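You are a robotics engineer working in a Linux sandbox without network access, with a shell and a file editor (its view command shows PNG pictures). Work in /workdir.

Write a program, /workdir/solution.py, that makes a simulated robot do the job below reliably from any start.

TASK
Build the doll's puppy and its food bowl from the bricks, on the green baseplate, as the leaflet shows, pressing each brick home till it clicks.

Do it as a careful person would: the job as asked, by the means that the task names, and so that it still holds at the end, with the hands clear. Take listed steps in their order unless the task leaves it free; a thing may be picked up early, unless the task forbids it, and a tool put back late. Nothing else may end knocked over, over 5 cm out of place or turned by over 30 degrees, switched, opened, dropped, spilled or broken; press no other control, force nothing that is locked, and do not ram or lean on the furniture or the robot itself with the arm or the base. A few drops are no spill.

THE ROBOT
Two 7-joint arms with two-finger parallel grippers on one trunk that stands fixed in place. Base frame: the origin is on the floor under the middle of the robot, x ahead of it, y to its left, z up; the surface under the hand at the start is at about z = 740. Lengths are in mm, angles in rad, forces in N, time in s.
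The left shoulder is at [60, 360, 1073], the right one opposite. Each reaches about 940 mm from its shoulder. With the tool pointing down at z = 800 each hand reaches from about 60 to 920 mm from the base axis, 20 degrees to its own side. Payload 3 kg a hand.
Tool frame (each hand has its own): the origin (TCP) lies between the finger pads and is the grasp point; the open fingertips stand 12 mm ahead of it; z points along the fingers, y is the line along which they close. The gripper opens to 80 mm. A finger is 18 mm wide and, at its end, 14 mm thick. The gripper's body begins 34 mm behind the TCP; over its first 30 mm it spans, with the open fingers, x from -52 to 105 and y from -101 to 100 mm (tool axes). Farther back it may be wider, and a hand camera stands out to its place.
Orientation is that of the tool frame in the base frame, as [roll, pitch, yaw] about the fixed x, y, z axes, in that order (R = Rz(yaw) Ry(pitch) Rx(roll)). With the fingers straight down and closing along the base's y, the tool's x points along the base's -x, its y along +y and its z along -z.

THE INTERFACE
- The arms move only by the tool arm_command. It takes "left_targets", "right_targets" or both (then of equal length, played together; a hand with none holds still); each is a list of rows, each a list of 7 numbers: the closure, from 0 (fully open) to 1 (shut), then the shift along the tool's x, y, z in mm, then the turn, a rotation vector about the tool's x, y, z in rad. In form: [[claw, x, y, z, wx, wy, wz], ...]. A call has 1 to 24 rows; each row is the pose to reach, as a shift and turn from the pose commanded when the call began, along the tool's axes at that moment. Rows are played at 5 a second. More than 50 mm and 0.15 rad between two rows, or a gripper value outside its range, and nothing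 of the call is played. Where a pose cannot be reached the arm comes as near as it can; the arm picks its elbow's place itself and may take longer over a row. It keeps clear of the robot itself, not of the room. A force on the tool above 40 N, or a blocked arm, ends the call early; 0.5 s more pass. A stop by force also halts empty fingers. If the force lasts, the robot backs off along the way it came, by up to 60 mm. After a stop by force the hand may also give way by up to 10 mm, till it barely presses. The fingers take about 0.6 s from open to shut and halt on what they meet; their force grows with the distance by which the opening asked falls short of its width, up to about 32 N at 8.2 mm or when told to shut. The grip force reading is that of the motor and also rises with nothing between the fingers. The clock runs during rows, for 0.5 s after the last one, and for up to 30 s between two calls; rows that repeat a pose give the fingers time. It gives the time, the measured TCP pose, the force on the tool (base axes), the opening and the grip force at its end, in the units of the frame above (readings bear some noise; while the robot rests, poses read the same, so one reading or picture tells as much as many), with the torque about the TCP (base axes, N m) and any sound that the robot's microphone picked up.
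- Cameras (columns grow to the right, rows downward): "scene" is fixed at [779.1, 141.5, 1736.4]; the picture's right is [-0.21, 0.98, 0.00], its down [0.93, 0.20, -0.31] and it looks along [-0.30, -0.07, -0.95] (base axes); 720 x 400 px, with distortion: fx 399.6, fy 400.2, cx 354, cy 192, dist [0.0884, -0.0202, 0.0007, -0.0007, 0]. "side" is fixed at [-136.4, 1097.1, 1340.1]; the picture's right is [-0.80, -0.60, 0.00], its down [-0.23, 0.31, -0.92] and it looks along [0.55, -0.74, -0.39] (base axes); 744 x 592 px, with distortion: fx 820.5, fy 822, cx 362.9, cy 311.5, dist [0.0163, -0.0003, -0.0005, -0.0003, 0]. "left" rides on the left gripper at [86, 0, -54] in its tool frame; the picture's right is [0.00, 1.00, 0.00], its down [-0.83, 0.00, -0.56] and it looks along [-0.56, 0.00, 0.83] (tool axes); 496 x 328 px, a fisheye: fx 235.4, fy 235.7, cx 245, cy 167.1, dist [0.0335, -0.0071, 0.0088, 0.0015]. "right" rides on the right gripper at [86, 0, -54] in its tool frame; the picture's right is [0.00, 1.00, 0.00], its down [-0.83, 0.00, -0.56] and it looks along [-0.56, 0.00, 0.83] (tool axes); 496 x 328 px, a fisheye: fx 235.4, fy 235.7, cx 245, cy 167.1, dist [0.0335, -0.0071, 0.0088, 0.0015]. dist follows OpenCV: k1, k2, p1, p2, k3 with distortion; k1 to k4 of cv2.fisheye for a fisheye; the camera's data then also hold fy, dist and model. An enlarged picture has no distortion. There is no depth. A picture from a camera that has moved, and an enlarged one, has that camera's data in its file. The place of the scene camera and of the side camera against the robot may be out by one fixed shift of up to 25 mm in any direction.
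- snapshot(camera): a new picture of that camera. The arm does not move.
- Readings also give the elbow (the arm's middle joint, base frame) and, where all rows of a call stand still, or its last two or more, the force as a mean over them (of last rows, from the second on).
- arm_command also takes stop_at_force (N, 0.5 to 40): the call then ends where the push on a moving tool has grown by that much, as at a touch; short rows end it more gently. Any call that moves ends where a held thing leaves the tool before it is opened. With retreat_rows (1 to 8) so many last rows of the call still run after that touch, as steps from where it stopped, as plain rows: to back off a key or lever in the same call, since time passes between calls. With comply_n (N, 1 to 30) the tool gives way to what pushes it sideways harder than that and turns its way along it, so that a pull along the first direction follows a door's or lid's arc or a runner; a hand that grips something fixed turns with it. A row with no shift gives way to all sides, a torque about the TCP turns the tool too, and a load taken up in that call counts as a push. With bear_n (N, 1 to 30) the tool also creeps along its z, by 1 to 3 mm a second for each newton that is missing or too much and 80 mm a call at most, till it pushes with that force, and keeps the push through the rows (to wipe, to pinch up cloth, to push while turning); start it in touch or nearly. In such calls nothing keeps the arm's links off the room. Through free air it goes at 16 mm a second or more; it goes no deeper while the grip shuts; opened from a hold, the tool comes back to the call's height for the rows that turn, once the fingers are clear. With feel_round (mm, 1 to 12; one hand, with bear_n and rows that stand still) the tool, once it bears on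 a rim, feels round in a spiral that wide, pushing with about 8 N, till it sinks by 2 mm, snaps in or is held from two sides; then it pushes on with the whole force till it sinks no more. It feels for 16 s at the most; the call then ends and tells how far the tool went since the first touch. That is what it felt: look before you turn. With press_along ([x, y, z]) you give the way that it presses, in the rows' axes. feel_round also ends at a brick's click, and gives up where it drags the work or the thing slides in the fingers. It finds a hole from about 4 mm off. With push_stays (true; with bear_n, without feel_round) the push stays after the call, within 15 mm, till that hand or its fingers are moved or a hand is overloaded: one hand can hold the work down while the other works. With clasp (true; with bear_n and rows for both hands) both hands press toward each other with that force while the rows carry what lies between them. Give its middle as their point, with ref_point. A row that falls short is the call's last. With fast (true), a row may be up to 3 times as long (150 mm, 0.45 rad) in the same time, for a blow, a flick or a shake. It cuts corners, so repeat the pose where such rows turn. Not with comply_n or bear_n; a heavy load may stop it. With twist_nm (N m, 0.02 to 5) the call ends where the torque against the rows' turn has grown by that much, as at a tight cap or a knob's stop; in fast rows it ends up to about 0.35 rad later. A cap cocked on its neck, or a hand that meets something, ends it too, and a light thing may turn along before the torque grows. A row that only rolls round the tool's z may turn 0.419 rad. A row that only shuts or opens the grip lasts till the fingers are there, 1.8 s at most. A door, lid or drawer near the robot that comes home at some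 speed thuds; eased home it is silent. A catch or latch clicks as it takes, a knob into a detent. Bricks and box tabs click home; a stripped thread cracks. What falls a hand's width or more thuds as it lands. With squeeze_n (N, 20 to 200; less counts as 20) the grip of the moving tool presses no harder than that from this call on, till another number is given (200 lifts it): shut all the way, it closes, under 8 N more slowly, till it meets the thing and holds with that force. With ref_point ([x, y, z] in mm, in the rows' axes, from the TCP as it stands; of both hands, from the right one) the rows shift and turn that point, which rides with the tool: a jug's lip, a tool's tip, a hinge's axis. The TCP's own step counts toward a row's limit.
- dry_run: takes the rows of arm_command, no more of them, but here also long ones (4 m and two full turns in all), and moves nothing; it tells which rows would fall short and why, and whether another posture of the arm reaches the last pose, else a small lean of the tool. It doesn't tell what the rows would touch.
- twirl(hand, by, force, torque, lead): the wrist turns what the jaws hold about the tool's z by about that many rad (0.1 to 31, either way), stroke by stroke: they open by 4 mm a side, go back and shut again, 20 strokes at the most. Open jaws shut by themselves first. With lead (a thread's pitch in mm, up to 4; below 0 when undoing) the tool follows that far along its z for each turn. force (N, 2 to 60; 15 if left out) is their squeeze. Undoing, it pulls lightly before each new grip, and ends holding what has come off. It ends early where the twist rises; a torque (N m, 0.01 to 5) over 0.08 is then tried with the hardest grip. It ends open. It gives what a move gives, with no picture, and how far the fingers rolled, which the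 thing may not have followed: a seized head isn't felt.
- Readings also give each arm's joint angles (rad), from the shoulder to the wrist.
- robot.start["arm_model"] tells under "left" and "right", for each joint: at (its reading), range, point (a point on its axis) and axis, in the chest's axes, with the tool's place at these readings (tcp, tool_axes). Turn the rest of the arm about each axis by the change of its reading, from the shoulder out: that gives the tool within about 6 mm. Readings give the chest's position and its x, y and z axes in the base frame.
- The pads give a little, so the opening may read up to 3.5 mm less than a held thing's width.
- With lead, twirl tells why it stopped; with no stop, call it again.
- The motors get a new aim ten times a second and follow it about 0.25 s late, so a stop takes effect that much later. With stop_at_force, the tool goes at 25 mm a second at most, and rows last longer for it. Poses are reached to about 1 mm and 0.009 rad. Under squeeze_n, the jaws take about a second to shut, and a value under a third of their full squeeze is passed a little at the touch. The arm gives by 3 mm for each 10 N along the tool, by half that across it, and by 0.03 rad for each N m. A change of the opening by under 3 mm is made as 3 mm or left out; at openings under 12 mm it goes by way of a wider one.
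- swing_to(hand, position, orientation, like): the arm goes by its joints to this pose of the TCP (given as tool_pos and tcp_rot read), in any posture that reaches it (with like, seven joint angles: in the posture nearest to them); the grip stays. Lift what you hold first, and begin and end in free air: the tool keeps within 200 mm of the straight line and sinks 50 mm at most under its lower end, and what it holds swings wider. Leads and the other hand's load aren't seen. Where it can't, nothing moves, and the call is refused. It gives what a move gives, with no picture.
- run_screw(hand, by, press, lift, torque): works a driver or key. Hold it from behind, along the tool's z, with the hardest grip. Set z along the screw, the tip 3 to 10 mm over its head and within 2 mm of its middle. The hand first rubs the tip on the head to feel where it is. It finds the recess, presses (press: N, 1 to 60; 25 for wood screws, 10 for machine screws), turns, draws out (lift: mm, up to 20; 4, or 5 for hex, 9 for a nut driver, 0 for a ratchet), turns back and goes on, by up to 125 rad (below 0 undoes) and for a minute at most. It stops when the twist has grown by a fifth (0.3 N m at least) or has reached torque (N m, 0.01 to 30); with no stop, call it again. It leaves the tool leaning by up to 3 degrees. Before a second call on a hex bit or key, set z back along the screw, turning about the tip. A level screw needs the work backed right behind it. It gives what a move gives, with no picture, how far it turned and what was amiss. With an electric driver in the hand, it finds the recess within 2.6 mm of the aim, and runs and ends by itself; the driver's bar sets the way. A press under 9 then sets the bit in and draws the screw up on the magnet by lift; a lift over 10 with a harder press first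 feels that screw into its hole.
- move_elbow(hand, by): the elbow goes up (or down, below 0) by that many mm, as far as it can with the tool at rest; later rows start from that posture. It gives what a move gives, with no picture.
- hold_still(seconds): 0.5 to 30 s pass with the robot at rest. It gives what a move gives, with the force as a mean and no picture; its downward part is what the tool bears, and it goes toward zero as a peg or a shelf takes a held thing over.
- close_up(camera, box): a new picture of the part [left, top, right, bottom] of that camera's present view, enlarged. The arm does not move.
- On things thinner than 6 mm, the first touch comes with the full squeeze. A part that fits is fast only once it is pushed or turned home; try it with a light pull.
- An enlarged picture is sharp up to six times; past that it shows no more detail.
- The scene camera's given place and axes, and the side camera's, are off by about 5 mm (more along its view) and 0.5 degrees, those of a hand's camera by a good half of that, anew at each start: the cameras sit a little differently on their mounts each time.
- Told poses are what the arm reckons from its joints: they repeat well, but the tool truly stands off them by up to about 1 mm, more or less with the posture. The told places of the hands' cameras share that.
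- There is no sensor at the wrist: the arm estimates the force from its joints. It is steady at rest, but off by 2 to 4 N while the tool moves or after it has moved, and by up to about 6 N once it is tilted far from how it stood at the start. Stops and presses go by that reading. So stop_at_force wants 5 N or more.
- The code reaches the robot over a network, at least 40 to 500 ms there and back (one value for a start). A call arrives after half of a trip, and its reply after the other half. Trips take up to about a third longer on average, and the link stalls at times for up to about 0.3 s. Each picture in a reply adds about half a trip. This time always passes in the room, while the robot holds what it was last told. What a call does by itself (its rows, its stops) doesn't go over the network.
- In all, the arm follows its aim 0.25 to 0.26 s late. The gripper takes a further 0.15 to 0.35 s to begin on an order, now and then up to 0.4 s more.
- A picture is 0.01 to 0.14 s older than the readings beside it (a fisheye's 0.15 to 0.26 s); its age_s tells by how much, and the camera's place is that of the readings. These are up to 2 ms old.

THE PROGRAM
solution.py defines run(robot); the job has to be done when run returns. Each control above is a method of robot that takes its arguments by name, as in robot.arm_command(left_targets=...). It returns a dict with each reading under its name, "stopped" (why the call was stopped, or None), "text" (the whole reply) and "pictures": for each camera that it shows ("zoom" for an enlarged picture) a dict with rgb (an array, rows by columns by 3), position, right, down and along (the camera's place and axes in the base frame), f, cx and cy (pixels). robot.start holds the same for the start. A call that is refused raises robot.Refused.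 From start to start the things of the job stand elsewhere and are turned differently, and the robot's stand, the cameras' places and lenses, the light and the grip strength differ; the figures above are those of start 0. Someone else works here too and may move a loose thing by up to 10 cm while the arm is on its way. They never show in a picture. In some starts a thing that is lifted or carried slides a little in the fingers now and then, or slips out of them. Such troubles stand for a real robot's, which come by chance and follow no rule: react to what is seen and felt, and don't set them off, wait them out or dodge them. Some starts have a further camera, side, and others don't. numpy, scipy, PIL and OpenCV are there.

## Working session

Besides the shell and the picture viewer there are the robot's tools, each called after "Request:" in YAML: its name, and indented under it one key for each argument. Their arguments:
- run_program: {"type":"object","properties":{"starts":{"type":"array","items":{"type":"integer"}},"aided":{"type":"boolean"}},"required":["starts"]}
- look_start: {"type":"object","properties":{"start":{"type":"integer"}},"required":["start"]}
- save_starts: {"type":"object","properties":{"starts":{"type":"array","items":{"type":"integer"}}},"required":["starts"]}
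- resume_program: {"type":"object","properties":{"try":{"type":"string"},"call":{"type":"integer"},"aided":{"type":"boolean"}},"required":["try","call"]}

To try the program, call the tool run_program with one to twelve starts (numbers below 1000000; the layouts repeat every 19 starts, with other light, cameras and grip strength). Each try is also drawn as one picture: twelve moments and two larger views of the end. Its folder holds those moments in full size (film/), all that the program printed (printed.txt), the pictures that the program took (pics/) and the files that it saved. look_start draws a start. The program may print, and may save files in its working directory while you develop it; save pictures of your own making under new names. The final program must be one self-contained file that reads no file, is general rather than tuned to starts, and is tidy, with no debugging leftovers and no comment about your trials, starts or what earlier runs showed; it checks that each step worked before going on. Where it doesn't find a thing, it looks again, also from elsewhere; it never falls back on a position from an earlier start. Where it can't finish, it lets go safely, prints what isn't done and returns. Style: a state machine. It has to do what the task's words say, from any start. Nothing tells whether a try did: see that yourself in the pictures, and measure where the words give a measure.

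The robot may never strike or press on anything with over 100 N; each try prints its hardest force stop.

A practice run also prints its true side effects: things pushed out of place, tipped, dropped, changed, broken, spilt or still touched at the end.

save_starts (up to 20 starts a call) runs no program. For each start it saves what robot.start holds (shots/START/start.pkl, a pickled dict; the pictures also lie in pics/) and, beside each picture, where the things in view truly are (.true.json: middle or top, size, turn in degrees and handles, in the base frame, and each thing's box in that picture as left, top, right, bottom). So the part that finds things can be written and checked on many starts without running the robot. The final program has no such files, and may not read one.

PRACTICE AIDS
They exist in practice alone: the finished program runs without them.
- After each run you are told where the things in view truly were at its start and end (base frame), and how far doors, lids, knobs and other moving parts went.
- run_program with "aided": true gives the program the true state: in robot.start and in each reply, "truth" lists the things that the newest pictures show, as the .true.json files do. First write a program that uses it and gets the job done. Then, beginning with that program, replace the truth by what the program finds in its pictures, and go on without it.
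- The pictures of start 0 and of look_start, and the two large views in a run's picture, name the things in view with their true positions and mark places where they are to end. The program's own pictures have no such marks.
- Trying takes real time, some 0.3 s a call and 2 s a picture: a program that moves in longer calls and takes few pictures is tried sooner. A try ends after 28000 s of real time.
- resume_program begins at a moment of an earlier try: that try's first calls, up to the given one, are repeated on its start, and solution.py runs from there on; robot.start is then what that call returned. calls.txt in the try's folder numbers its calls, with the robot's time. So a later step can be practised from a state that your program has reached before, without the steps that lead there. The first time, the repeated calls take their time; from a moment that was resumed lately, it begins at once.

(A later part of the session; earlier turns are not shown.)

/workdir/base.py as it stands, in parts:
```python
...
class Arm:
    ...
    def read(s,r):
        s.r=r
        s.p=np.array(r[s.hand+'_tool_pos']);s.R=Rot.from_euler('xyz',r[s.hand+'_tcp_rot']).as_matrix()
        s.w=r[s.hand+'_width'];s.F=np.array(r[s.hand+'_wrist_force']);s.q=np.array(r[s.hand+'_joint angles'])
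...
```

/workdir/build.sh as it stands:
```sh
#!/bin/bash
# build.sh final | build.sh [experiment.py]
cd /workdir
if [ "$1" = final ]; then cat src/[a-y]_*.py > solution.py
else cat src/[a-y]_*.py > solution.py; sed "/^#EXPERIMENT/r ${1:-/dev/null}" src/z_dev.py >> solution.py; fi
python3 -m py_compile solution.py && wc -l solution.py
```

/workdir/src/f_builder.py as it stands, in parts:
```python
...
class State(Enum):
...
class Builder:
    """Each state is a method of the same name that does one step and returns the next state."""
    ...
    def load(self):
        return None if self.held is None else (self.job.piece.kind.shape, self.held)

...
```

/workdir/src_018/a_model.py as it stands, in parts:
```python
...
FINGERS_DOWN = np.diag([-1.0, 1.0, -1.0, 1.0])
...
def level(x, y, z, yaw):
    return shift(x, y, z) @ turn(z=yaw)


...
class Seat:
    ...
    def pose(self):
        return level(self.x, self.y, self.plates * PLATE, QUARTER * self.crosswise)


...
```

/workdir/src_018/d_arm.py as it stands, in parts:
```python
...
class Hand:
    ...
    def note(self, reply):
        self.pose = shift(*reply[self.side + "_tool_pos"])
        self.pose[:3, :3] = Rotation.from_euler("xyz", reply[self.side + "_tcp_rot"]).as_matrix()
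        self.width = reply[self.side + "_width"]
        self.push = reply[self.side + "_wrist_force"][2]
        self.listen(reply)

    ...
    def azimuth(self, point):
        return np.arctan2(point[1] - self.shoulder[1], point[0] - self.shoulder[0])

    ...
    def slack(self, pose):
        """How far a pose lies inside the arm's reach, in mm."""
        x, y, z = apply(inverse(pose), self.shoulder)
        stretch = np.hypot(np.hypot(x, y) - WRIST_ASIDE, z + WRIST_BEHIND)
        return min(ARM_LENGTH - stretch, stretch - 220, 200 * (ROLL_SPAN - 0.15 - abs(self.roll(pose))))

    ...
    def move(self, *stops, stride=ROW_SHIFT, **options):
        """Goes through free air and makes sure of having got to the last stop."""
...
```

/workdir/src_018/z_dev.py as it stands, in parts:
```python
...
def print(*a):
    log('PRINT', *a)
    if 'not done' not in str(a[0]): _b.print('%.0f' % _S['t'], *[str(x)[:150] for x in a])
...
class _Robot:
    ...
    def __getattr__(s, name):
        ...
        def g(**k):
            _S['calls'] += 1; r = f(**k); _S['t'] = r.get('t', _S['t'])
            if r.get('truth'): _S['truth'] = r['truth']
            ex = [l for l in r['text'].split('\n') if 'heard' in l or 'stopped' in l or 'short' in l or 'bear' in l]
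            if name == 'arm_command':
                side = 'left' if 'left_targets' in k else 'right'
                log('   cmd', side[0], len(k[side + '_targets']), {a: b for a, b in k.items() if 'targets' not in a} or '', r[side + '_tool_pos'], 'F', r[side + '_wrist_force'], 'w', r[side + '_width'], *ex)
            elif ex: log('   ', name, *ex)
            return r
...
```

Request:
run_program:
  starts: [2,5,6,7,8,9,10,11,12,13,14,15]
  aided: true

```text
start 2: the program ran to its end; ended at 946 s after 757 calls; force stops 0; side effects: none; picture: runs/019_start2/film.png
truly, at the start (base frame, mm): green base plate middle [711.0, 8.0, 745.0], turned -90.0 degrees; white two-by-two brick middle [771.0, -171.0, 752.0], turned 79.0 degrees; white two-by-two brick middle [856.0, 62.0, 752.0], turned 59.0 degrees; orange two-by-two brick middle [536.0, 121.0, 752.0], turned -6.0 degrees; orange two-by-two brick middle [645.0, -354.0, 752.0], turned 25.0 degrees; blue two-by-two brick middle [781.0, 398.0, 752.0], turned 140.0 degrees; yellow two-by-two building tile middle [667.0, -114.0, 743.0], turned 8.0 degrees; white two-by-six building plate middle [717.0, 308.0, 745.0], turned 63.0 degrees; orange two-by-four brick middle [587.0, -282.0, 752.0], turned 122.0 degrees; white two-by-two brick middle [861.0, -340.0, 752.0], turned 163.0 degrees; brown two-by-two building tile middle [590.0, 309.0, 743.0], turned 139.0 degrees; orange two-by-two sloped brick middle [802.0, 146.0, 752.0], turned 32.0 degrees; red two-by-two building plate middle [608.0, -53.0, 745.0], turned 5.0 degrees; white two-by-three brick middle [539.0, 38.0, 752.0], turned -88.0 degrees; orange two-by-four building plate middle [835.0, -36.0, 745.0], turned 29.0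 degrees; black one-by-two building tile middle [617.0, 211.0, 743.0], turned -18.0 degrees
truly, at the end (base frame, mm): green base plate middle [707.0, 10.0, 745.0], turned -90.0 degrees; white two-by-two brick middle [707.0, 58.0, 758.0], turned 0.0 degrees; white two-by-two brick middle [707.0, -6.0, 803.0], turned 0.0 degrees; orange two-by-two brick middle [707.0, 58.0, 777.0], turned -180.0 degrees; orange two-by-two brick middle [707.0, -6.0, 854.0], turned -180.0 degrees; blue two-by-two brick middle [675.0, -54.0, 758.0], turned 0.0 degrees; yellow two-by-two building tile middle [675.0, -54.0, 769.0], turned -90.0 degrees; white two-by-six building plate middle [707.0, 26.0, 790.0], turned 90.0 degrees; orange two-by-four brick middle [707.0, 42.0, 803.0], turned 90.0 degrees; white two-by-two brick middle [707.0, -6.0, 758.0], turned -90.0 degrees; brown two-by-two building tile middle [707.0, 26.0, 814.0], turned 90.0 degrees; orange two-by-two sloped brick middle [707.0, 58.0, 822.0], turned -90.0 degrees; red two-by-two building plate middle [707.0, -6.0, 816.0], turned -90.0 degrees; white two-by-three brick middle [707.0, -14.0, 829.0], turned -90.0 degrees; orange two-by-four building plate middle [707.0, -6.0, 841.0], turned -180.0 degrees; black one-by-two building tile middle [707.0, -30.0, 839.0], turned 0.0 degrees
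273 fetch: the white 2x6 plate is not where it was
built 20 troubles 1 real 1437

start 5: the program ran to its end; ended at 961 s after 710 calls; force stops 0; side effects: none; picture: runs/019_start5/film.png
truly, at the start (base frame, mm): green base plate middle [579.0, -84.0, 745.0], turned -92.0 degrees; white two-by-two brick middle [480.0, -321.0, 752.0], turned 12.0 degrees; white two-by-two brick middle [513.0, 110.0, 752.0], turned 133.0 degrees; orange two-by-two brick middle [700.0, -58.0, 752.0], turned 170.0 degrees; orange two-by-two brick middle [610.0, -325.0, 752.0], turned -112.0 degrees; blue two-by-two brick middle [723.0, 328.0, 752.0], turned 64.0 degrees; yellow two-by-two building tile middle [695.0, -308.0, 743.0], turned -28.0 degrees; white two-by-six building plate middle [666.0, 206.0, 745.0], turned -104.0 degrees; orange two-by-four brick middle [566.0, 49.0, 752.0], turned 14.0 degrees; white two-by-two brick middle [626.0, -426.0, 752.0], turned 161.0 degrees; brown two-by-two building tile middle [447.0, 167.0, 743.0], turned -165.0 degrees; orange two-by-two sloped brick middle [467.0, 19.0, 752.0], turned -146.0 degrees; red two-by-two building plate middle [520.0, -487.0, 745.0], turned 72.0 degrees; white two-by-three brick middle [583.0, -227.0, 752.0], turned 15.0 degrees; orange two-by-four building plate middle [720.0, -192.0, 745.0], turned -25.0 degrees; black one-by-two building tile middle [450.0, 85.0, 743.0], turned -3.0 degrees
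truly, at the end (base frame, mm): green base plate middle [578.0, -82.0, 745.0], turned -92.0 degrees; white two-by-two brick middle [580.0, -34.0, 758.0], turned 179.0 degrees; white two-by-two brick middle [578.0, -98.0, 758.0], turned -2.0 degrees; orange two-by-two brick middle [578.0, -98.0, 854.0], turned -2.0 degrees; orange two-by-two brick middle [578.0, -98.0, 777.0], turned -2.0 degrees; blue two-by-two brick middle [545.0, -145.0, 758.0], turned -92.0 degrees; yellow two-by-two building tile middle [545.0, -145.0, 769.0], turned -92.0 degrees; white two-by-six building plate middle [579.0, -66.0, 790.0], turned -91.0 degrees; orange two-by-four brick middle [579.0, -50.0, 803.0], turned -91.0 degrees; white two-by-two brick middle [578.0, -98.0, 803.0], turned 179.0 degrees; brown two-by-two building tile middle [579.0, -66.0, 814.0], turned -91.0 degrees; orange two-by-two sloped brick middle [580.0, -34.0, 822.0], turned -91.0 degrees; red two-by-two building plate middle [578.0, -98.0, 816.0], turned 88.0 degrees; white two-by-three brick middle [578.0, -106.0, 829.0], turned -91.0 degrees; orange two-by-four building plate middle [578.0, -98.0, 867.0], turned 179.0 degrees; black one-by-two building tile middle [577.0, -122.0, 839.0], turned -1.0 degrees
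285 approach: the right hand was stopped in row 14 (right hand): the held thing left the tool; the commanded pose is now the measured one
449 fetch: the brown 2x2 tile is not where it was
built 20 troubles 2 real 1405

start 6: the program ran to its end; ended at 879 s after 754 calls; force stops 0; side effects: none; picture: runs/019_start6/film.png
truly, at the start (base frame, mm): green base plate middle [561.0, 52.0, 745.0], turned -89.0 degrees; white two-by-two brick middle [684.0, -121.0, 752.0], turned -3.0 degrees; white two-by-two brick middle [653.0, 372.0, 752.0], turned -144.0 degrees; orange two-by-two brick middle [535.0, 354.0, 752.0], turned 45.0 degrees; orange two-by-two brick middle [568.0, -201.0, 752.0], turned -146.0 degrees; blue two-by-two brick middle [441.0, 56.0, 752.0], turned 61.0 degrees; yellow two-by-two building tile middle [468.0, -37.0, 743.0], turned 84.0 degrees; white two-by-six building plate middle [628.0, 267.0, 745.0], turned -22.0 degrees; orange two-by-four brick middle [686.0, -36.0, 752.0], turned -65.0 degrees; white two-by-two brick middle [640.0, -219.0, 752.0], turned -44.0 degrees; brown two-by-two building tile middle [534.0, 237.0, 743.0], turned -123.0 degrees; orange two-by-two sloped brick middle [652.0, 53.0, 752.0], turned 140.0 degrees; red two-by-two building plate middle [450.0, 196.0, 745.0], turned 168.0 degrees; white two-by-three brick middle [508.0, 429.0, 752.0], turned 155.0 degrees; orange two-by-four building plate middle [418.0, -143.0, 745.0], turned -89.0 degrees; black one-by-two building tile middle [551.0, 180.0, 743.0], turned -71.0 degrees
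truly, at the end (base frame, mm): green base plate middle [561.0, 54.0, 745.0], turned -89.0 degrees; white two-by-two brick middle [560.0, 70.0, 803.0], turned 91.0 degrees; white two-by-two brick middle [560.0, 70.0, 758.0], turned -89.0 degrees; orange two-by-two brick middle [560.0, 70.0, 777.0], turned 91.0 degrees; orange two-by-two brick middle [560.0, 70.0, 854.0], turned -89.0 degrees; blue two-by-two brick middle [591.0, 119.0, 758.0], turned 91.0 degrees; yellow two-by-two building tile middle [591.0, 119.0, 769.0], turned -179.0 degrees; white two-by-six building plate middle [561.0, 38.0, 790.0], turned -89.0 degrees; orange two-by-four brick middle [561.0, 22.0, 803.0], turned -89.0 degrees; white two-by-two brick middle [561.0, 6.0, 758.0], turned 1.0 degrees; brown two-by-two building tile middle [561.0, 38.0, 814.0], turned -179.0 degrees; orange two-by-two sloped brick middle [561.0, 6.0, 822.0], turned 91.0 degrees; red two-by-two building plate middle [560.0, 70.0, 816.0], turned 91.0 degrees; white two-by-three brick middle [560.0, 78.0, 829.0], turned 91.0 degrees; orange two-by-four building plate middle [560.0, 70.0, 841.0], turned 1.0 degrees; black one-by-two building tile middle [560.0, 94.0, 839.0], turned 1.0 degrees
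298 fetch: the orange 2x4 brick is not where it was
438 set_down: the left hand was stopped in row 3 (left hand): the held thing left the tool; the commanded pose is now the measured one
594 set_down: the left hand fell short
built 20 troubles 3 real 1397

start 7: the program ran to its end; ended at 854 s after 661 calls; force stops 0; side effects: none; picture: runs/019_start7/film.png
truly, at the start (base frame, mm): green base plate middle [667.0, 80.0, 745.0], turned 91.0 degrees; white two-by-two brick middle [423.0, 1.0, 752.0], turned 27.0 degrees; white two-by-two brick middle [581.0, 165.0, 752.0], turned 90.0 degrees; orange two-by-two brick middle [712.0, 253.0, 752.0], turned 151.0 degrees; orange two-by-two brick middle [580.0, -103.0, 752.0], turned -102.0 degrees; blue two-by-two brick middle [548.0, 97.0, 752.0], turned 118.0 degrees; yellow two-by-two building tile middle [450.0, -224.0, 743.0], turned 179.0 degrees; white two-by-six building plate middle [450.0, 272.0, 745.0], turned -56.0 degrees; orange two-by-four brick middle [597.0, -218.0, 752.0], turned -97.0 degrees; white two-by-two brick middle [566.0, -45.0, 752.0], turned 93.0 degrees; brown two-by-two building tile middle [563.0, 253.0, 743.0], turned 15.0 degrees; orange two-by-two sloped brick middle [842.0, 315.0, 752.0], turned 121.0 degrees; red two-by-two building plate middle [657.0, -72.0, 745.0], turned 139.0 degrees; white two-by-three brick middle [611.0, 415.0, 752.0], turned -47.0 degrees; orange two-by-four building plate middle [472.0, -148.0, 745.0], turned 74.0 degrees; black one-by-two building tile middle [643.0, 252.0, 743.0], turned 138.0 degrees
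truly, at the end (base frame, mm): green base plate middle [664.0, 76.0, 745.0], turned 90.0 degrees; white two-by-two brick middle [664.0, 92.0, 758.0], turned 90.0 degrees; white two-by-two brick middle [664.0, 28.0, 758.0], turned 90.0 degrees; orange two-by-two brick middle [664.0, 92.0, 854.0], turned -180.0 degrees; orange two-by-two brick middle [664.0, 28.0, 777.0], turned -180.0 degrees; blue two-by-two brick middle [696.0, 140.0, 758.0], turned -180.0 degrees; yellow two-by-two building tile middle [696.0, 140.0, 769.0], turned -90.0 degrees; white two-by-six building plate middle [664.0, 60.0, 790.0], turned -90.0 degrees; orange two-by-four brick middle [664.0, 44.0, 803.0], turned -90.0 degrees; white two-by-two brick middle [664.0, 92.0, 803.0], turned 90.0 degrees; brown two-by-two building tile middle [664.0, 60.0, 814.0], turned 0.0 degrees; orange two-by-two sloped brick middle [664.0, 27.0, 822.0], turned 90.0 degrees; red two-by-two building plate middle [664.0, 92.0, 816.0], turned -180.0 degrees; white two-by-three brick middle [664.0, 100.0, 829.0], turned -90.0 degrees; orange two-by-four building plate middle [664.0, 91.0, 841.0], turned -180.0 degrees; black one-by-two building tile middle [664.0, 115.0, 839.0], turned -180.0 degrees
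710 approach: the left hand was stopped in row 16 (left hand): the held thing left the tool; the commanded pose is now the measured one
built 20 troubles 1 real 1324

start 8: the program ran to its end; ended at 776 s after 713 calls; force stops 0; side effects: none; picture: runs/019_start8/film.png
truly, at the start (base frame, mm): green base plate middle [703.0, 174.0, 745.0], turned 174.0 degrees; white two-by-two brick middle [572.0, -162.0, 752.0], turned 76.0 degrees; white two-by-two brick middle [614.0, 272.0, 752.0], turned 71.0 degrees; orange two-by-two brick middle [584.0, 94.0, 752.0], turned -164.0 degrees; orange two-by-two brick middle [496.0, 85.0, 752.0], turned 109.0 degrees; blue two-by-two brick middle [735.0, 449.0, 752.0], turned 46.0 degrees; yellow two-by-two building tile middle [586.0, -330.0, 743.0], turned -126.0 degrees; white two-by-six building plate middle [622.0, 441.0, 745.0], turned 148.0 degrees; orange two-by-four brick middle [853.0, -199.0, 752.0], turned -73.0 degrees; white two-by-two brick middle [575.0, -58.0, 752.0], turned 156.0 degrees; brown two-by-two building tile middle [694.0, 334.0, 743.0], turned -16.0 degrees; orange two-by-two sloped brick middle [532.0, 374.0, 752.0], turned 126.0 degrees; red two-by-two building plate middle [666.0, -204.0, 745.0], turned 168.0 degrees; white two-by-three brick middle [615.0, 31.0, 752.0], turned -160.0 degrees; orange two-by-four building plate middle [691.0, -66.0, 745.0], turned -162.0 degrees; black one-by-two building tile middle [672.0, 271.0, 743.0], turned 126.0 degrees
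truly, at the end (base frame, mm): green base plate middle [700.0, 175.0, 745.0], turned 174.0 degrees; white two-by-two brick middle [684.0, 177.0, 803.0], turned 174.0 degrees; white two-by-two brick middle [748.0, 170.0, 758.0], turned 84.0 degrees; orange two-by-two brick middle [684.0, 177.0, 777.0], turned -96.0 degrees; orange two-by-two brick middle [748.0, 170.0, 777.0], turned 174.0 degrees; blue two-by-two brick middle [640.0, 213.0, 758.0], turned 174.0 degrees; yellow two-by-two building tile middle [640.0, 213.0, 769.0], turned -96.0 degrees; white two-by-six building plate middle [716.0, 173.0, 790.0], turned 174.0 degrees; orange two-by-four brick middle [732.0, 172.0, 803.0], turned 174.0 degrees; white two-by-two brick middle [684.0, 177.0, 758.0], turned -96.0 degrees; brown two-by-two building tile middle [716.0, 173.0, 814.0], turned -6.0 degrees; orange two-by-two sloped brick middle [748.0, 170.0, 822.0], turned 174.0 degrees; red two-by-two building plate middle [684.0, 177.0, 816.0], turned -96.0 degrees; white two-by-three brick middle [676.0, 178.0, 829.0], turned -6.0 degrees; orange two-by-four building plate middle [684.0, 177.0, 841.0], turned -96.0 degrees; black one-by-two building tile middle [660.0, 179.0, 839.0], turned 84.0 degrees
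398 align: the right hand was stopped in row 2 (right hand): the force on the tool changed by as much as was asked; the commanded pose now lies on the row
483 approach: the left hand was stopped in row 6 (left hand): the held thing left the tool; the commanded pose is now the measured one
739 approach: the left hand was stopped in row 8 (left hand): the held thing left the tool; the commanded pose is now the measured one
built 20 troubles 3 real 1249

start 9: the program ran to its end; ended at 882 s after 662 calls; force stops 0; side effects: none; picture: runs/019_start9/film.png
truly, at the start (base frame, mm): green base plate middle [620.0, 115.0, 745.0], turned 8.0 degrees; white two-by-two brick middle [718.0, -218.0, 752.0], turned 48.0 degrees; white two-by-two brick middle [612.0, 299.0, 752.0], turned -117.0 degrees; orange two-by-two brick middle [681.0, 267.0, 752.0], turned -10.0 degrees; orange two-by-two brick middle [567.0, -80.0, 752.0], turned 83.0 degrees; blue two-by-two brick middle [673.0, -57.0, 752.0], turned 39.0 degrees; yellow two-by-two building tile middle [497.0, 61.0, 743.0], turned 113.0 degrees; white two-by-six building plate middle [742.0, 313.0, 745.0], turned -91.0 degrees; orange two-by-four brick middle [724.0, -132.0, 752.0], turned -58.0 degrees; white two-by-two brick middle [781.0, -35.0, 752.0], turned -74.0 degrees; brown two-by-two building tile middle [540.0, 490.0, 743.0], turned -84.0 degrees; orange two-by-two sloped brick middle [766.0, 146.0, 752.0], turned -87.0 degrees; red two-by-two building plate middle [505.0, -285.0, 745.0], turned 179.0 degrees; white two-by-three brick middle [647.0, 21.0, 752.0], turned 179.0 degrees; orange two-by-four building plate middle [769.0, 71.0, 745.0], turned -103.0 degrees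; black one-by-two building tile middle [492.0, 337.0, 743.0], turned 25.0 degrees
truly, at the end (base frame, mm): green base plate middle [615.0, 115.0, 745.0], turned 9.0 degrees; white two-by-two brick middle [599.0, 113.0, 758.0], turned -171.0 degrees; white two-by-two brick middle [662.0, 123.0, 758.0], turned -81.0 degrees; orange two-by-two brick middle [662.0, 123.0, 777.0], turned 9.0 degrees; orange two-by-two brick middle [599.0, 113.0, 777.0], turned 99.0 degrees; blue two-by-two brick middle [547.0, 137.0, 758.0], turned -171.0 degrees; yellow two-by-two building tile middle [547.0, 137.0, 769.0], turned -81.0 degrees; white two-by-six building plate middle [631.0, 118.0, 790.0], turned 9.0 degrees; orange two-by-four brick middle [647.0, 120.0, 803.0], turned 9.0 degrees; white two-by-two brick middle [599.0, 113.0, 803.0], turned 99.0 degrees; brown two-by-two building tile middle [631.0, 118.0, 814.0], turned 9.0 degrees; orange two-by-two sloped brick middle [662.0, 122.0, 822.0], turned -171.0 degrees; red two-by-two building plate middle [599.0, 113.0, 816.0], turned -81.0 degrees; white two-by-three brick middle [591.0, 111.0, 829.0], turned -171.0 degrees; orange two-by-four building plate middle [769.0, 71.0, 745.0], turned -103.0 degrees; black one-by-two building tile middle [575.0, 109.0, 839.0], turned 99.0 degrees
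410 fetch: the brown 2x2 tile is not where it was
824 fetch: the left hand fell short
844 fetch: the left hand fell short
863 fetch: the left hand fell short
874 recover: the left hand fell short
878 recover: the left hand fell short
built 18 troubles 6 real 1313

start 10: the program ran to its end; ended at 855 s after 774 calls; force stops 0; side effects: none; picture: runs/019_start10/film.png
truly, at the start (base frame, mm): green base plate middle [536.0, -84.0, 745.0], turned 166.0 degrees; white two-by-two brick middle [664.0, -91.0, 752.0], turned 108.0 degrees; white two-by-two brick middle [562.0, 366.0, 752.0], turned -131.0 degrees; orange two-by-two brick middle [636.0, 87.0, 752.0], turned -145.0 degrees; orange two-by-two brick middle [480.0, -365.0, 752.0], turned 31.0 degrees; blue two-by-two brick middle [687.0, 169.0, 752.0], turned 0.0 degrees; yellow two-by-two building tile middle [540.0, -262.0, 743.0], turned 120.0 degrees; white two-by-six building plate middle [511.0, 281.0, 745.0], turned 144.0 degrees; orange two-by-four brick middle [447.0, -211.0, 752.0], turned 160.0 degrees; white two-by-two brick middle [695.0, -281.0, 752.0], turned 163.0 degrees; brown two-by-two building tile middle [500.0, 199.0, 743.0], turned -40.0 degrees; orange two-by-two sloped brick middle [463.0, 38.0, 752.0], turned 7.0 degrees; red two-by-two building plate middle [403.0, -101.0, 745.0], turned -83.0 degrees; white two-by-three brick middle [557.0, 35.0, 752.0], turned 10.0 degrees; orange two-by-four building plate middle [635.0, -398.0, 745.0], turned -38.0 degrees; black one-by-two building tile middle [500.0, 131.0, 743.0], turned -100.0 degrees
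truly, at the end (base frame, mm): green base plate middle [535.0, -82.0, 745.0], turned 166.0 degrees; white two-by-two brick middle [581.0, -93.0, 758.0], turned -104.0 degrees; white two-by-two brick middle [519.0, -78.0, 803.0], turned -104.0 degrees; orange two-by-two brick middle [519.0, -78.0, 854.0], turned -104.0 degrees; orange two-by-two brick middle [581.0, -93.0, 777.0], turned 166.0 degrees; blue two-by-two brick middle [481.0, -35.0, 758.0], turned 166.0 degrees; yellow two-by-two building tile middle [480.0, -35.0, 769.0], turned -104.0 degrees; white two-by-six building plate middle [550.0, -86.0, 790.0], turned 166.0 degrees; orange two-by-four brick middle [566.0, -89.0, 803.0], turned 166.0 degrees; white two-by-two brick middle [519.0, -78.0, 758.0], turned -104.0 degrees; brown two-by-two building tile middle [550.0, -86.0, 814.0], turned -14.0 degrees; orange two-by-two sloped brick middle [581.0, -93.0, 822.0], turned 166.0 degrees; red two-by-two building plate middle [519.0, -78.0, 816.0], turned 76.0 degrees; white two-by-three brick middle [511.0, -76.0, 829.0], turned -14.0 degrees; orange two-by-four building plate middle [519.0, -78.0, 867.0], turned 76.0 degrees; black one-by-two building tile middle [496.0, -72.0, 839.0], turned -104.0 degrees
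built 20 troubles 0 real 1492

start 11: the program ran to its end; ended at 885 s after 625 calls; force stops 0; side effects: none; picture: runs/019_start11/film.png
truly, at the start (base frame, mm): green base plate middle [558.0, -118.0, 745.0], turned -90.0 degrees; white two-by-two brick middle [577.0, -383.0, 752.0], turned 1.0 degrees; white two-by-two brick middle [584.0, 133.0, 752.0], turned -47.0 degrees; orange two-by-two brick middle [521.0, 70.0, 752.0], turned -11.0 degrees; orange two-by-two brick middle [504.0, -333.0, 752.0], turned -69.0 degrees; blue two-by-two brick middle [681.0, 199.0, 752.0], turned 165.0 degrees; yellow two-by-two building tile middle [626.0, -446.0, 743.0], turned -104.0 degrees; white two-by-six building plate middle [432.0, 0.0, 745.0], turned -155.0 degrees; orange two-by-four brick middle [423.0, -232.0, 752.0], turned 75.0 degrees; white two-by-two brick middle [674.0, -171.0, 752.0], turned 134.0 degrees; brown two-by-two building tile middle [618.0, 34.0, 743.0], turned 69.0 degrees; orange two-by-two sloped brick middle [464.0, 224.0, 752.0], turned -13.0 degrees; red two-by-two building plate middle [425.0, -148.0, 745.0], turned -99.0 degrees; white two-by-three brick middle [661.0, -86.0, 752.0], turned -73.0 degrees; orange two-by-four building plate middle [538.0, -472.0, 745.0], turned 173.0 degrees; black one-by-two building tile middle [472.0, 77.0, 743.0], turned -69.0 degrees
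truly, at the end (base frame, mm): green base plate middle [557.0, -115.0, 745.0], turned -91.0 degrees; white two-by-two brick middle [557.0, -67.0, 758.0], turned 179.0 degrees; white two-by-two brick middle [556.0, -131.0, 758.0], turned 179.0 degrees; orange two-by-two brick middle [557.0, -130.0, 854.0], turned 89.0 degrees; orange two-by-two brick middle [558.0, -67.0, 777.0], turned 89.0 degrees; blue two-by-two brick middle [523.0, -179.0, 758.0], turned -1.0 degrees; yellow two-by-two building tile middle [523.0, -179.0, 769.0], turned -1.0 degrees; white two-by-six building plate middle [557.0, -99.0, 790.0], turned -91.0 degrees; orange two-by-four brick middle [557.0, -83.0, 803.0], turned 89.0 degrees; white two-by-two brick middle [556.0, -131.0, 803.0], turned 179.0 degrees; brown two-by-two building tile middle [557.0, -99.0, 814.0], turned 89.0 degrees; orange two-by-two sloped brick middle [558.0, -67.0, 822.0], turned -91.0 degrees; red two-by-two building plate middle [557.0, -131.0, 816.0], turned -1.0 degrees; white two-by-three brick middle [556.0, -139.0, 829.0], turned 89.0 degrees; orange two-by-four building plate middle [557.0, -130.0, 867.0], turned -1.0 degrees; black one-by-two building tile middle [556.0, -155.0, 840.0], turned -1.0 degrees
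built 20 troubles 0 real 1337

start 12: the program ran to its end; ended at 654 s after 597 calls; force stops 1, the hardest at 40 N; side effects: none; picture: runs/019_start12/film.png
truly, at the start (base frame, mm): green base plate middle [532.0, 93.0, 745.0], turned 83.0 degrees; white two-by-two brick middle [604.0, -152.0, 752.0], turned -57.0 degrees; white two-by-two brick middle [485.0, 265.0, 752.0], turned 6.0 degrees; orange two-by-two brick middle [432.0, 467.0, 752.0], turned 30.0 degrees; orange two-by-two brick middle [686.0, 122.0, 752.0], turned -31.0 degrees; blue two-by-two brick middle [711.0, -19.0, 752.0], turned -5.0 degrees; yellow two-by-two building tile middle [410.0, -227.0, 743.0], turned -34.0 degrees; white two-by-six building plate middle [525.0, 418.0, 745.0], turned -138.0 degrees; orange two-by-four brick middle [508.0, -265.0, 752.0], turned -6.0 degrees; white two-by-two brick middle [580.0, -229.0, 752.0], turned -85.0 degrees; brown two-by-two building tile middle [429.0, 219.0, 743.0], turned 135.0 degrees; orange two-by-two sloped brick middle [630.0, 155.0, 752.0], turned -90.0 degrees; red two-by-two building plate middle [499.0, -144.0, 745.0], turned -131.0 degrees; white two-by-three brick middle [492.0, -43.0, 752.0], turned -131.0 degrees; orange two-by-four building plate middle [611.0, -76.0, 745.0], turned -168.0 degrees; black one-by-two building tile middle [690.0, 267.0, 743.0], turned 83.0 degrees
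truly, at the end (base frame, mm): green base plate middle [534.0, 97.0, 745.0], turned 83.0 degrees; white two-by-two brick middle [532.0, 81.0, 758.0], turned 83.0 degrees; white two-by-two brick middle [539.0, 144.0, 758.0], turned -96.0 degrees; orange two-by-two brick middle [432.0, 467.0, 752.0], turned 30.0 degrees; orange two-by-two brick middle [532.0, 81.0, 777.0], turned 173.0 degrees; blue two-by-two brick middle [495.0, 37.0, 758.0], turned 174.0 degrees; yellow two-by-two building tile middle [495.0, 37.0, 769.0], turned 83.0 degrees; white two-by-six building plate middle [536.0, 112.0, 790.0], turned 83.0 degrees; orange two-by-four brick middle [537.0, 128.0, 803.0], turned 83.0 degrees; white two-by-two brick middle [532.0, 81.0, 803.0], turned -97.0 degrees; brown two-by-two building tile middle [535.0, 112.0, 814.0], turned 84.0 degrees; orange two-by-two sloped brick middle [379.0, 189.0, 756.0], turned 40.0 degrees; red two-by-two building plate middle [532.0, 81.0, 816.0], turned -97.0 degrees; white two-by-three brick middle [492.0, -43.0, 752.0], turned -131.0 degrees; orange two-by-four building plate middle [611.0, -76.0, 745.0], turned -168.0 degrees; black one-by-two building tile middle [690.0, 267.0, 743.0], turned 83.0 degrees
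465 fetch: the left hand was stopped in row 1 (left hand): the force on the tool passed its limit at 40 N (the readings are from after the stop); the comm
494 set_down: the left hand was stopped in row 21 (left hand): the held thing left the tool; the commanded pose is now the measured one
647 no orange sloped brick can be found and taken
built 11 troubles 2 real 1085

start 13: the program ran to its end; ended at 854 s after 722 calls; force stops 0; side effects: none; picture: runs/019_start13/film.png
truly, at the start (base frame, mm): green base plate middle [635.0, 82.0, 745.0], turned 46.0 degrees; white two-by-two brick middle [429.0, -304.0, 752.0], turned 40.0 degrees; white two-by-two brick middle [390.0, 277.0, 752.0], turned -30.0 degrees; orange two-by-two brick middle [420.0, 90.0, 752.0], turned -98.0 degrees; orange two-by-two brick middle [434.0, -200.0, 752.0], turned 112.0 degrees; blue two-by-two brick middle [582.0, 208.0, 752.0], turned -13.0 degrees; yellow two-by-two building tile middle [569.0, -135.0, 743.0], turned -75.0 degrees; white two-by-six building plate middle [403.0, 458.0, 745.0], turned 126.0 degrees; orange two-by-four brick middle [545.0, -205.0, 752.0], turned 55.0 degrees; white two-by-two brick middle [505.0, 119.0, 752.0], turned -44.0 degrees; brown two-by-two building tile middle [568.0, 404.0, 743.0], turned -157.0 degrees; orange two-by-two sloped brick middle [605.0, 306.0, 752.0], turned -110.0 degrees; red two-by-two building plate middle [473.0, -108.0, 745.0], turned -123.0 degrees; white two-by-three brick middle [458.0, 256.0, 752.0], turned 45.0 degrees; orange two-by-four building plate middle [634.0, -50.0, 745.0], turned 18.0 degrees; black one-by-two building tile middle [487.0, 18.0, 743.0], turned 18.0 degrees
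truly, at the end (base frame, mm): green base plate middle [631.0, 85.0, 745.0], turned 46.0 degrees; white two-by-two brick middle [619.0, 74.0, 803.0], turned -134.0 degrees; white two-by-two brick middle [664.0, 119.0, 758.0], turned 46.0 degrees; orange two-by-two brick middle [664.0, 119.0, 777.0], turned 46.0 degrees; orange two-by-two brick middle [619.0, 74.0, 854.0], turned -44.0 degrees; blue two-by-two brick middle [563.0, 62.0, 758.0], turned 136.0 degrees; yellow two-by-two building tile middle [563.0, 62.0, 769.0], turned 136.0 degrees; white two-by-six building plate middle [642.0, 96.0, 790.0], turned -134.0 degrees; orange two-by-four brick middle [653.0, 108.0, 803.0], turned -134.0 degrees; white two-by-two brick middle [619.0, 74.0, 758.0], turned 46.0 degrees; brown two-by-two building tile middle [642.0, 97.0, 814.0], turned 46.0 degrees; orange two-by-two sloped brick middle [664.0, 119.0, 822.0], turned -134.0 degrees; red two-by-two building plate middle [619.0, 74.0, 816.0], turned 46.0 degrees; white two-by-three brick middle [614.0, 68.0, 829.0], turned -134.0 degrees; orange two-by-four building plate middle [619.0, 74.0, 867.0], turned -44.0 degrees; black one-by-two building tile middle [602.0, 56.0, 839.0], turned -44.0 degrees
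393 approach: the left hand was stopped in row 21 (left hand): the held thing left the tool; the commanded pose is now the measured one
808 fetch: the pink 2x2 plate is not between the fingers
built 20 troubles 2 real 1419

start 14: the program ran to its end; ended at 757 s after 707 calls; force stops 0; side effects: none; picture: runs/019_start14/film.png
truly, at the start (base frame, mm): green base plate middle [546.0, 91.0, 745.0], turned -93.0 degrees; white two-by-two brick middle [474.0, -192.0, 752.0], turned -168.0 degrees; white two-by-two brick middle [451.0, 446.0, 752.0], turned -169.0 degrees; orange two-by-two brick middle [523.0, 492.0, 752.0], turned -134.0 degrees; orange two-by-two brick middle [537.0, -249.0, 752.0], turned -94.0 degrees; blue two-by-two brick middle [492.0, 298.0, 752.0], turned -126.0 degrees; yellow two-by-two building tile middle [449.0, -73.0, 743.0], turned -70.0 degrees; white two-by-six building plate middle [699.0, 335.0, 745.0], turned -163.0 degrees; orange two-by-four brick middle [388.0, -22.0, 752.0], turned -80.0 degrees; white two-by-two brick middle [429.0, -278.0, 752.0], turned -111.0 degrees; brown two-by-two building tile middle [654.0, 410.0, 743.0], turned 172.0 degrees; orange two-by-two sloped brick middle [599.0, 414.0, 752.0], turned 122.0 degrees; red two-by-two building plate middle [645.0, 139.0, 745.0], turned 38.0 degrees; white two-by-three brick middle [589.0, 309.0, 752.0], turned 164.0 degrees; orange two-by-four building plate middle [537.0, -98.0, 745.0], turned -4.0 degrees; black one-by-two building tile middle [443.0, 80.0, 743.0], turned 98.0 degrees
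truly, at the end (base frame, mm): green base plate middle [543.0, 90.0, 745.0], turned -92.0 degrees; white two-by-two brick middle [544.0, 106.0, 758.0], turned -92.0 degrees; white two-by-two brick middle [544.0, 106.0, 803.0], turned -3.0 degrees; orange two-by-two brick middle [544.0, 106.0, 854.0], turned -93.0 degrees; orange two-by-two brick middle [544.0, 106.0, 777.0], turned -2.0 degrees; blue two-by-two brick middle [578.0, 153.0, 758.0], turned -93.0 degrees; yellow two-by-two building tile middle [578.0, 153.0, 769.0], turned -93.0 degrees; white two-by-six building plate middle [542.0, 74.0, 790.0], turned 88.0 degrees; orange two-by-four brick middle [542.0, 58.0, 803.0], turned -92.0 degrees; white two-by-two brick middle [541.0, 42.0, 758.0], turned 178.0 degrees; brown two-by-two building tile middle [542.0, 74.0, 814.0], turned 88.0 degrees; orange two-by-two sloped brick middle [541.0, 42.0, 822.0], turned 88.0 degrees; red two-by-two building plate middle [544.0, 106.0, 816.0], turned 87.0 degrees; white two-by-three brick middle [544.0, 114.0, 829.0], turned 87.0 degrees; orange two-by-four building plate middle [544.0, 106.0, 841.0], turned -3.0 degrees; black one-by-two building tile middle [545.0, 130.0, 839.0], turned -2.0 degrees
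201 fetch: the yellow 2x2 tile is not where it was
236 press: the puppy is not where it was
built 20 troubles 2 real 1341

start 15: the program ran to its end; ended at 654 s after 534 calls; force stops 0; side effects: puppy is still touched; picture: runs/019_start15/film.png
truly, at the start (base frame, mm): green base plate middle [650.0, 68.0, 745.0], turned 83.0 degrees; white two-by-two brick middle [514.0, -95.0, 752.0], turned -176.0 degrees; white two-by-two brick middle [631.0, 359.0, 752.0], turned 101.0 degrees; orange two-by-two brick middle [852.0, 261.0, 752.0], turned 155.0 degrees; orange two-by-two brick middle [762.0, -128.0, 752.0], turned 94.0 degrees; blue two-by-two brick middle [663.0, 201.0, 752.0], turned -153.0 degrees; yellow two-by-two building tile middle [591.0, -103.0, 743.0], turned 59.0 degrees; white two-by-six building plate middle [767.0, 326.0, 745.0], turned -169.0 degrees; orange two-by-four brick middle [766.0, 106.0, 752.0], turned -81.0 degrees; white two-by-two brick middle [518.0, 12.0, 752.0], turned 78.0 degrees; brown two-by-two building tile middle [646.0, 530.0, 743.0], turned -51.0 degrees; orange two-by-two sloped brick middle [547.0, 431.0, 752.0], turned -117.0 degrees; red two-by-two building plate middle [781.0, 234.0, 745.0], turned 144.0 degrees; white two-by-three brick middle [872.0, 372.0, 752.0], turned -178.0 degrees; orange two-by-four building plate middle [750.0, -20.0, 745.0], turned 110.0 degrees; black one-by-two building tile middle [608.0, 259.0, 743.0], turned 116.0 degrees
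truly, at the end (base frame, mm): green base plate middle [646.0, 67.0, 745.0], turned 84.0 degrees; white two-by-two brick middle [644.0, 51.0, 758.0], turned 84.0 degrees; white two-by-two brick middle [644.0, 51.0, 803.0], turned 83.0 degrees; orange two-by-two brick middle [852.0, 261.0, 752.0], turned 155.0 degrees; orange two-by-two brick middle [644.0, 51.0, 777.0], turned -6.0 degrees; blue two-by-two brick middle [607.0, 7.0, 758.0], turned 83.0 degrees; yellow two-by-two building tile middle [607.0, 7.0, 769.0], turned 174.0 degrees; white two-by-six building plate middle [648.0, 83.0, 790.0], turned 83.0 degrees; orange two-by-four brick middle [650.0, 99.0, 803.0], turned 83.0 degrees; white two-by-two brick middle [651.0, 115.0, 758.0], turned 174.0 degrees; brown two-by-two building tile middle [648.0, 83.0, 814.0], turned -97.0 degrees; orange two-by-two sloped brick middle [652.0, 115.0, 822.0], turned -96.0 degrees; red two-by-two building plate middle [644.0, 51.0, 816.0], turned 83.0 degrees; white two-by-three brick middle [644.0, 43.0, 829.0], turned 83.0 degrees; orange two-by-four building plate middle [750.0, -20.0, 745.0], turned 110.0 degrees; black one-by-two building tile middle [608.0, 259.0, 743.0], turned 116.0 degrees
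627 approach: the right hand fell short
637 approach: the right hand fell short
642 recover: the right hand fell short
645 recover: the right hand fell short
647 recover: the right hand fell short
650 recover: the right hand fell short
built 13 troubles 6 real 1091
```

```bash
cd /workdir
t(){ grep -n -B$3 -A$4 -m1 "$2" runs/019_start$1/log.txt | cut -c1-175; echo; }; t 9 "fell short" 7 22; t 15 "fell short" 7 12
```

```text
810- 815.8    cmd l 4  [594.9, 140.0, 896.0] F [-2.2, -1.3, -1.3] w 39.0
811- 815.8 CHOOSE (real 1251 call 624) pic 217:0.69 217:0.71
812- 815.8    JOB left orange 2x4 plate [765.1 70.4 753.7 | 167.3] seat 18 spot False cost 82 grip 11 w 64 open 79 slack 35
813- 815.8 FETCH (real 1251 call 624)
814- 821.3    cmd l 24  [764.1, 73.0, 890.2] F [-2.1, 0.2, 0.0] w 78.8 left hand out of reach, approached as far as the arm can: row 22 (row 22: joint 1 at its end (1 is at th
815- 822.2    cmd l 1  [764.1, 73.1, 890.2] F [-2.4, 0.3, -0.2] w 78.8
816- 824.3    cmd l 4 {'stop_at_force': 10} [764.4, 74.1, 857.5] F [-0.5, 0.5, 2.1] w 78.8 left hand out of reach, approached as far as the arm can: row 2 (row 2: joint 1 at i
817: 824.3 PRINT fetch: the left hand fell short
818- 824.3 RECOVER (real 1257 call 627)
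819- 826.3    cmd l 1  [764.4, 74.1, 857.5] F [-0.5, 0.6, 2.1] w 78.8
820- 827.4    cmd l 2  [764.1, 74.0, 892.1] F [0.1, 1.5, 1.9] w 78.8
821- 832.9    cmd l 24  [657.6, 172.1, 1041.8] F [-0.3, 0.3, -0.1] w 78.8
822- 834.3    cmd l 4  [644.1, 183.1, 1059.9] F [2.0, -0.5, 0.1] w 78.8
823- 834.3    stock [616.4 114.9 740.0 | -170.8] missing [] 2
824- 834.3 CHOOSE (real 1268 call 636)
825- 834.3    JOB left orange 2x4 plate [767.5 73.5 753.7 | 167.7] seat 18 spot False cost 249 grip 11 w 64 open 75 slack 34
826- 834.3 FETCH (real 1269 call 636)
827- 841.5    cmd l 24  [754.4, 85.8, 830.7] F [-1.6, -2.2, 2.4] w 74.9
828- 842.8    cmd l 6  [765.0, 77.2, 809.0] F [-2.0, -0.8, 0.6] w 74.9 left hand out of reach, approached as far as the arm can: row 3 (row 3: joint 1, 2 at its end (1 is at t
829- 843.8    cmd l 2 {'stop_at_force': 10} [763.5, 76.3, 800.8] F [0.2, 0.2, 0.4] w 74.9 left hand out of reach, approached as far as the arm can: row 1 (row 1: joint 1, 2 at
830- 843.8 PRINT fetch: the left hand fell short
831- 843.8 RECOVER (real 1278 call 639)
832- 846.2    cmd l 1  [763.5, 76.3, 800.6] F [0.2, 0.2, 0.6] w 79.8
833- 847.2    cmd l 2  [764.1, 76.7, 836.0] F [-0.9, -0.9, 0.2] w 79.8
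834- 852.7    cmd l 24  [684.4, 76.0, 1035.0] F [-1.5, -0.2, -0.3] w 79.8
835- 854.2    cmd l 4  [674.9, 76.2, 1060.3] F [-1.1, -0.4, 0.6] w 79.8
836- 854.2    stock [616.4 114.9 740.0 | -170.8] missing [] 2
837- 854.2 CHOOSE (real 1291 call 648)
838- 854.2    JOB left orange 2x4 plate [766.7 73.3 753.7 | 167.9] seat 18 spot False cost 384 grip 11 w 64 open 79 slack 35
839- 854.2 FETCH (real 1291 call 648)

665- 617.8    cmd r 2  [674.2, -191.1, 778.2] F [1.6, 1.2, -1.5] w 78.9
666- 619.6    cmd r 2 {'stop_at_force': 10} [674.5, -190.7, 753.6] F [0.6, 1.7, -0.3] w 78.9
667- 621.6    cmd r 1  [674.5, -190.9, 753.4] F [0.0, 1.1, -0.6] w 62.9
668- 621.6    TAKEN [ 0.49  0.   -0.78  0.   -3.95 -0.  ] z 0.49
669- 621.6 APPROACH (real 1048 call 509)
670- 625.9    cmd r 19  [646.6, 31.6, 875.6] F [0.5, -0.6, -0.5] w 62.9 right hand out of reach, approached as far as the arm can: row 18 (row 18: joint 1 at its end (1 is at 
671- 626.7    cmd r 3 {'stop_at_force': 10} [646.7, 31.5, 875.9] F [0.7, -0.5, -0.7] w 62.9 right hand out of reach, approached as far as the arm can: row 1 (row 1: joint 1 at
672: 626.7 PRINT approach: the right hand fell short
673- 626.7 RECOVER (real 1054 call 511)
674- 628.9    cmd r 2  [646.9, 31.6, 911.1] F [-0.6, 0.5, 0.0] w 62.9
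675- 631.9    cmd r 12  [606.6, -78.7, 1060.7] F [0.6, 1.4, -1.1] w 62.9
676- 631.9    stock [645.3 66.9 740.0 | -96.6] missing ['orange 2x4 plate'] 6
677- 631.9 APPROACH (real 1068 call 518)
678- 636.6    cmd r 13  [639.8, 36.1, 899.4] F [0.6, 0.6, -0.2] w 62.9 right hand out of reach, approached as far as the arm can: row 11 (row 11: joint 1 at its end (1 is at t
679- 637.4    cmd r 3 {'stop_at_force': 10} [641.0, 34.4, 898.2] F [0.5, 0.2, -0.2] w 62.9 right hand out of reach, approached as far as the arm can: row 1 (row 1: joint 1 at 
680- 637.4 PRINT approach: the right hand fell short
681- 637.4 RECOVER (real 1072 call 520)
682- 639.8    cmd r 2  [642.3, 32.7, 933.1] F [-0.3, 1.3, 1.1] w 62.9
683- 640.6    cmd r 16  [642.3, 32.8, 932.9] F [-0.3, 1.4, 1.1] w 62.9 right hand out of reach, approached as far as the arm can: row 1 (row 1: joint 1 at its end (1 is at the
684- 641.5    cmd r 16 {'stop_at_force': 10} [638.9, 35.4, 937.5] F [0.1, 0.8, 0.3] w 62.9 right hand out of reach, approached as far as the arm can: row 1 (row 1: joint 1 at 
```

```bash
cd /workdir && grep -h "out of reach" runs/019_start*/log.txt runs/018*/log.txt | cut -c1-420 | sed 's/F \[[^]]*\]//' | awk 'NR%5==1' | head -8; grep -c "out of reach" runs/019_start*/log.txt; python3 - <<'E'
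import pickle,numpy as np
s=pickle.load(open('shots/0/start.pkl','rb'))
print([k for k in s])
m=s['arm_model']
for side in ('left','right'):
    print(side,{k:(v if k!='joints' else '') for k,v in m[side].items()} if isinstance(m[side],dict) else type(m[side]))
    for j in m[side].get('joints',[]): print('  ',j)
E
```

```text
 625.9    cmd r 19  [646.6, 31.6, 875.6]  w 62.9 right hand out of reach, approached as far as the arm can: row 18 (row 18: joint 1 at its end (1 is at the shoulder); short by 21.0 mm and 0.122 rad)
 641.5    cmd r 16 {'stop_at_force': 10} [638.9, 35.4, 937.5]  w 62.9 right hand out of reach, approached as far as the arm can: row 1 (row 1: joint 1 at its end (1 is at the shoulder); short by 8.0 mm and 0.035 rad)
 649.4    cmd r 2  [641.6, 30.5, 997.1]  w 62.9 right hand out of reach, approached as far as the arm can: row 1 (row 1: joint 1 at its end (1 is at the shoulder); short by 23.0 mm and 0.0 rad)
 824.3    cmd l 4 {'stop_at_force': 10} [764.4, 74.1, 857.5]  w 78.8 left hand out of reach, approached as far as the arm can: row 2 (row 2: joint 1 at its end (1 is at the shoulder); short by 33.0 mm and 0.017 rad)
 871.0    cmd l 24  [710.8, 26.2, 991.2]  w 79.8 left hand out of reach, approached as far as the arm can: row 20 (row 20: joint 1 at its end (1 is at the shoulder); short by 9.0 mm and 0.105 rad)
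runs/019_start10/log.txt:0
runs/019_start11/log.txt:0
runs/019_start12/log.txt:0
runs/019_start13/log.txt:0
runs/019_start14/log.txt:0
runs/019_start15/log.txt:12
runs/019_start2/log.txt:0
runs/019_start5/log.txt:0
runs/019_start6/log.txt:2
runs/019_start7/log.txt:0
runs/019_start8/log.txt:0
runs/019_start9/log.txt:10
['stopped', 'text', 't', 'left_tool_pos', 'left_tcp_rot', 'left_wrist_force', 'left_torque', 'left_width', 'left_grasp_force', 'left_joint angles', 'left_elbow', 'right_tool_pos', 'right_tcp_rot', 'right_wrist_force', 'right_torque', 'right_width', 'right_grasp_force', 'right_joint angles', 'right_elbow', 'chest position', 'chest axes', 'pictures', 'arm_model']
left {'at': [0.20263, -0.34592, 0.14486, 2.40018, 0.0555, 1.08455, 0.31364], 'range': [[-2.86234, 2.86234], [-1.72788, 1.72788], [-2.86234, 2.86234], [0.10472, 3.03687], [-2.86234, 2.86234], [-0.57596, 3.12414], [-3.64774, 2.07694]], 'point': [[60.0, 360.0, 0.0], [60.0, 360.0, 0.0], [-45.0, 381.6, 297.3], [27.9, 354.4, 325.0], [386.1, 233.7, 218.4], [386.1, 233.7, 218.4], [469.8, 206.6, 111.4]], 'axis': [[0.0, 0.0, -1.0], [0.2012, 0.9795, 0.0], [0.3322, -0.0682, -0.9407], [0.3321, 0.942, 0.0489], [-0.8412, 0.2723, 0.4672], [0.3079, 0.9514, -0.0001], [-0.0001, 0.0002, 1.0]], 'slides': [False, False, False, False, False, False, False], 'tcp': [469.8, 206.5, 11.4], 'tool_axes': [[-1.0, -0.0005, -0.0001], [-0.0005, 1.0, -0.0002], [0.0001, -0.0002, -1.0]]}
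right {'at': [0.17296, -0.0075, 0.07453, 2.15059, -0.0014, 0.99885, 0.24417], 'range': [[-2.86234, 2.86234], [-1.72788, 1.72788], [-2.86234, 2.86234], [0.10472, 3.03687], [-2.86234, 2.86234], [-0.57596, 3.12414], [-3.64774, 2.07694]], 'point': [[60.0, -360.0, 0.0], [60.0, -360.0, 0.0], [57.7, -360.4, 316.0], [137.6, -340.2, 316.6], [494.0, -250.2, 178.0], [494.0, -250.2, 178.0], [579.3, -228.8, 71.0]], 'axis': [[0.0, 0.0, 1.0], [-0.1722, 0.9851, 0.0], [-0.0074, -0.0013, 1.0], [-0.245, 0.9695, -0.0006], [0.8151, 0.2057, -0.5415], [-0.2458, 0.9693, -0.0018], [0.0002, -0.0018, -1.0]], 'slides': [False, False, False, False, False, False, False], 'tcp': [579.3, -229.0, -29.0], 'tool_axes': [[-1.0, -0.0041, -0.0002], [-0.0041, 1.0, -0.0018], [0.0002, -0.0018, -1.0]]}
```

```bash
cd /workdir && cat > x3.py <<'E'
def _exp(b):
    rng=np.random.default_rng(1)
    for h in b.hands:
        J=lambda: np.array(_S['last'][h.side+'_joint angles'])
        def go(p,tag):
            try: h.move(p)
            except Trouble as t: tag+='!'
            j=J(); az=h.azimuth(h.pose[:3,3])
            return '%s r%.0f az%.1f (%.1f %.1f %.1f %.1f)'%(tag,np.linalg.norm(h.pose[:2,3]-h.shoulder[:2]),az,j[0],j[1],j[2],j[4])
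        _b.print(h.side,go(h.rest,'rest'),J())
        for i in range(9):
            while True:
                p=level(rng.uniform(380,700),h.sign*rng.uniform(-50,500),830,rng.uniform(-3,3))@FINGERS_DOWN
                q=level(600,0,900,rng.uniform(-3,3))@FINGERS_DOWN
                if h.slack(p)>10 and h.slack(q)>10: break
            _b.print(go(p,'pick'),'|',go(q,'seat'),'|',go(h.rest,'rest') if i%3 else '')
        go(h.rest,'rest'); j=J()
        t=_S['t']
        r=b.robot.swing_to(hand=h.side,position=[float(x) for x in h.rest[:3,3]],orientation=[float(x) for x in Rotation.from_matrix(h.rest[:3,:3]).as_euler('xyz')],like=[-0.41,-0.6,0,2.4,0,1.2,-1.2])
        h.note(r);h.aim=h.pose;_b.print('swing',j,J(),_S['t']-t,h.pose[:3,3],r['stopped'])
    return State.DONE
Builder.calibrate=_exp
E
python3 - <<'E'
s=open('/workdir/src/z_dev.py').read()
s=s.replace("_S['t'] = r.get('t', _S['t'])\n","_S['t'] = r.get('t', _S['t'])\n            if 'left_tool_pos' in r: _S['last'] = r\n")
s=s.replace("'w', r[side + '_width'], *ex)","'w', r[side + '_width'], 'j', *np.round(r[side + '_joint angles'][:3], 1), *ex)")
open('/workdir/src/z_dev.py','w').write(s)
E
./build.sh x3.py
```

```text
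1645 solution.py
```

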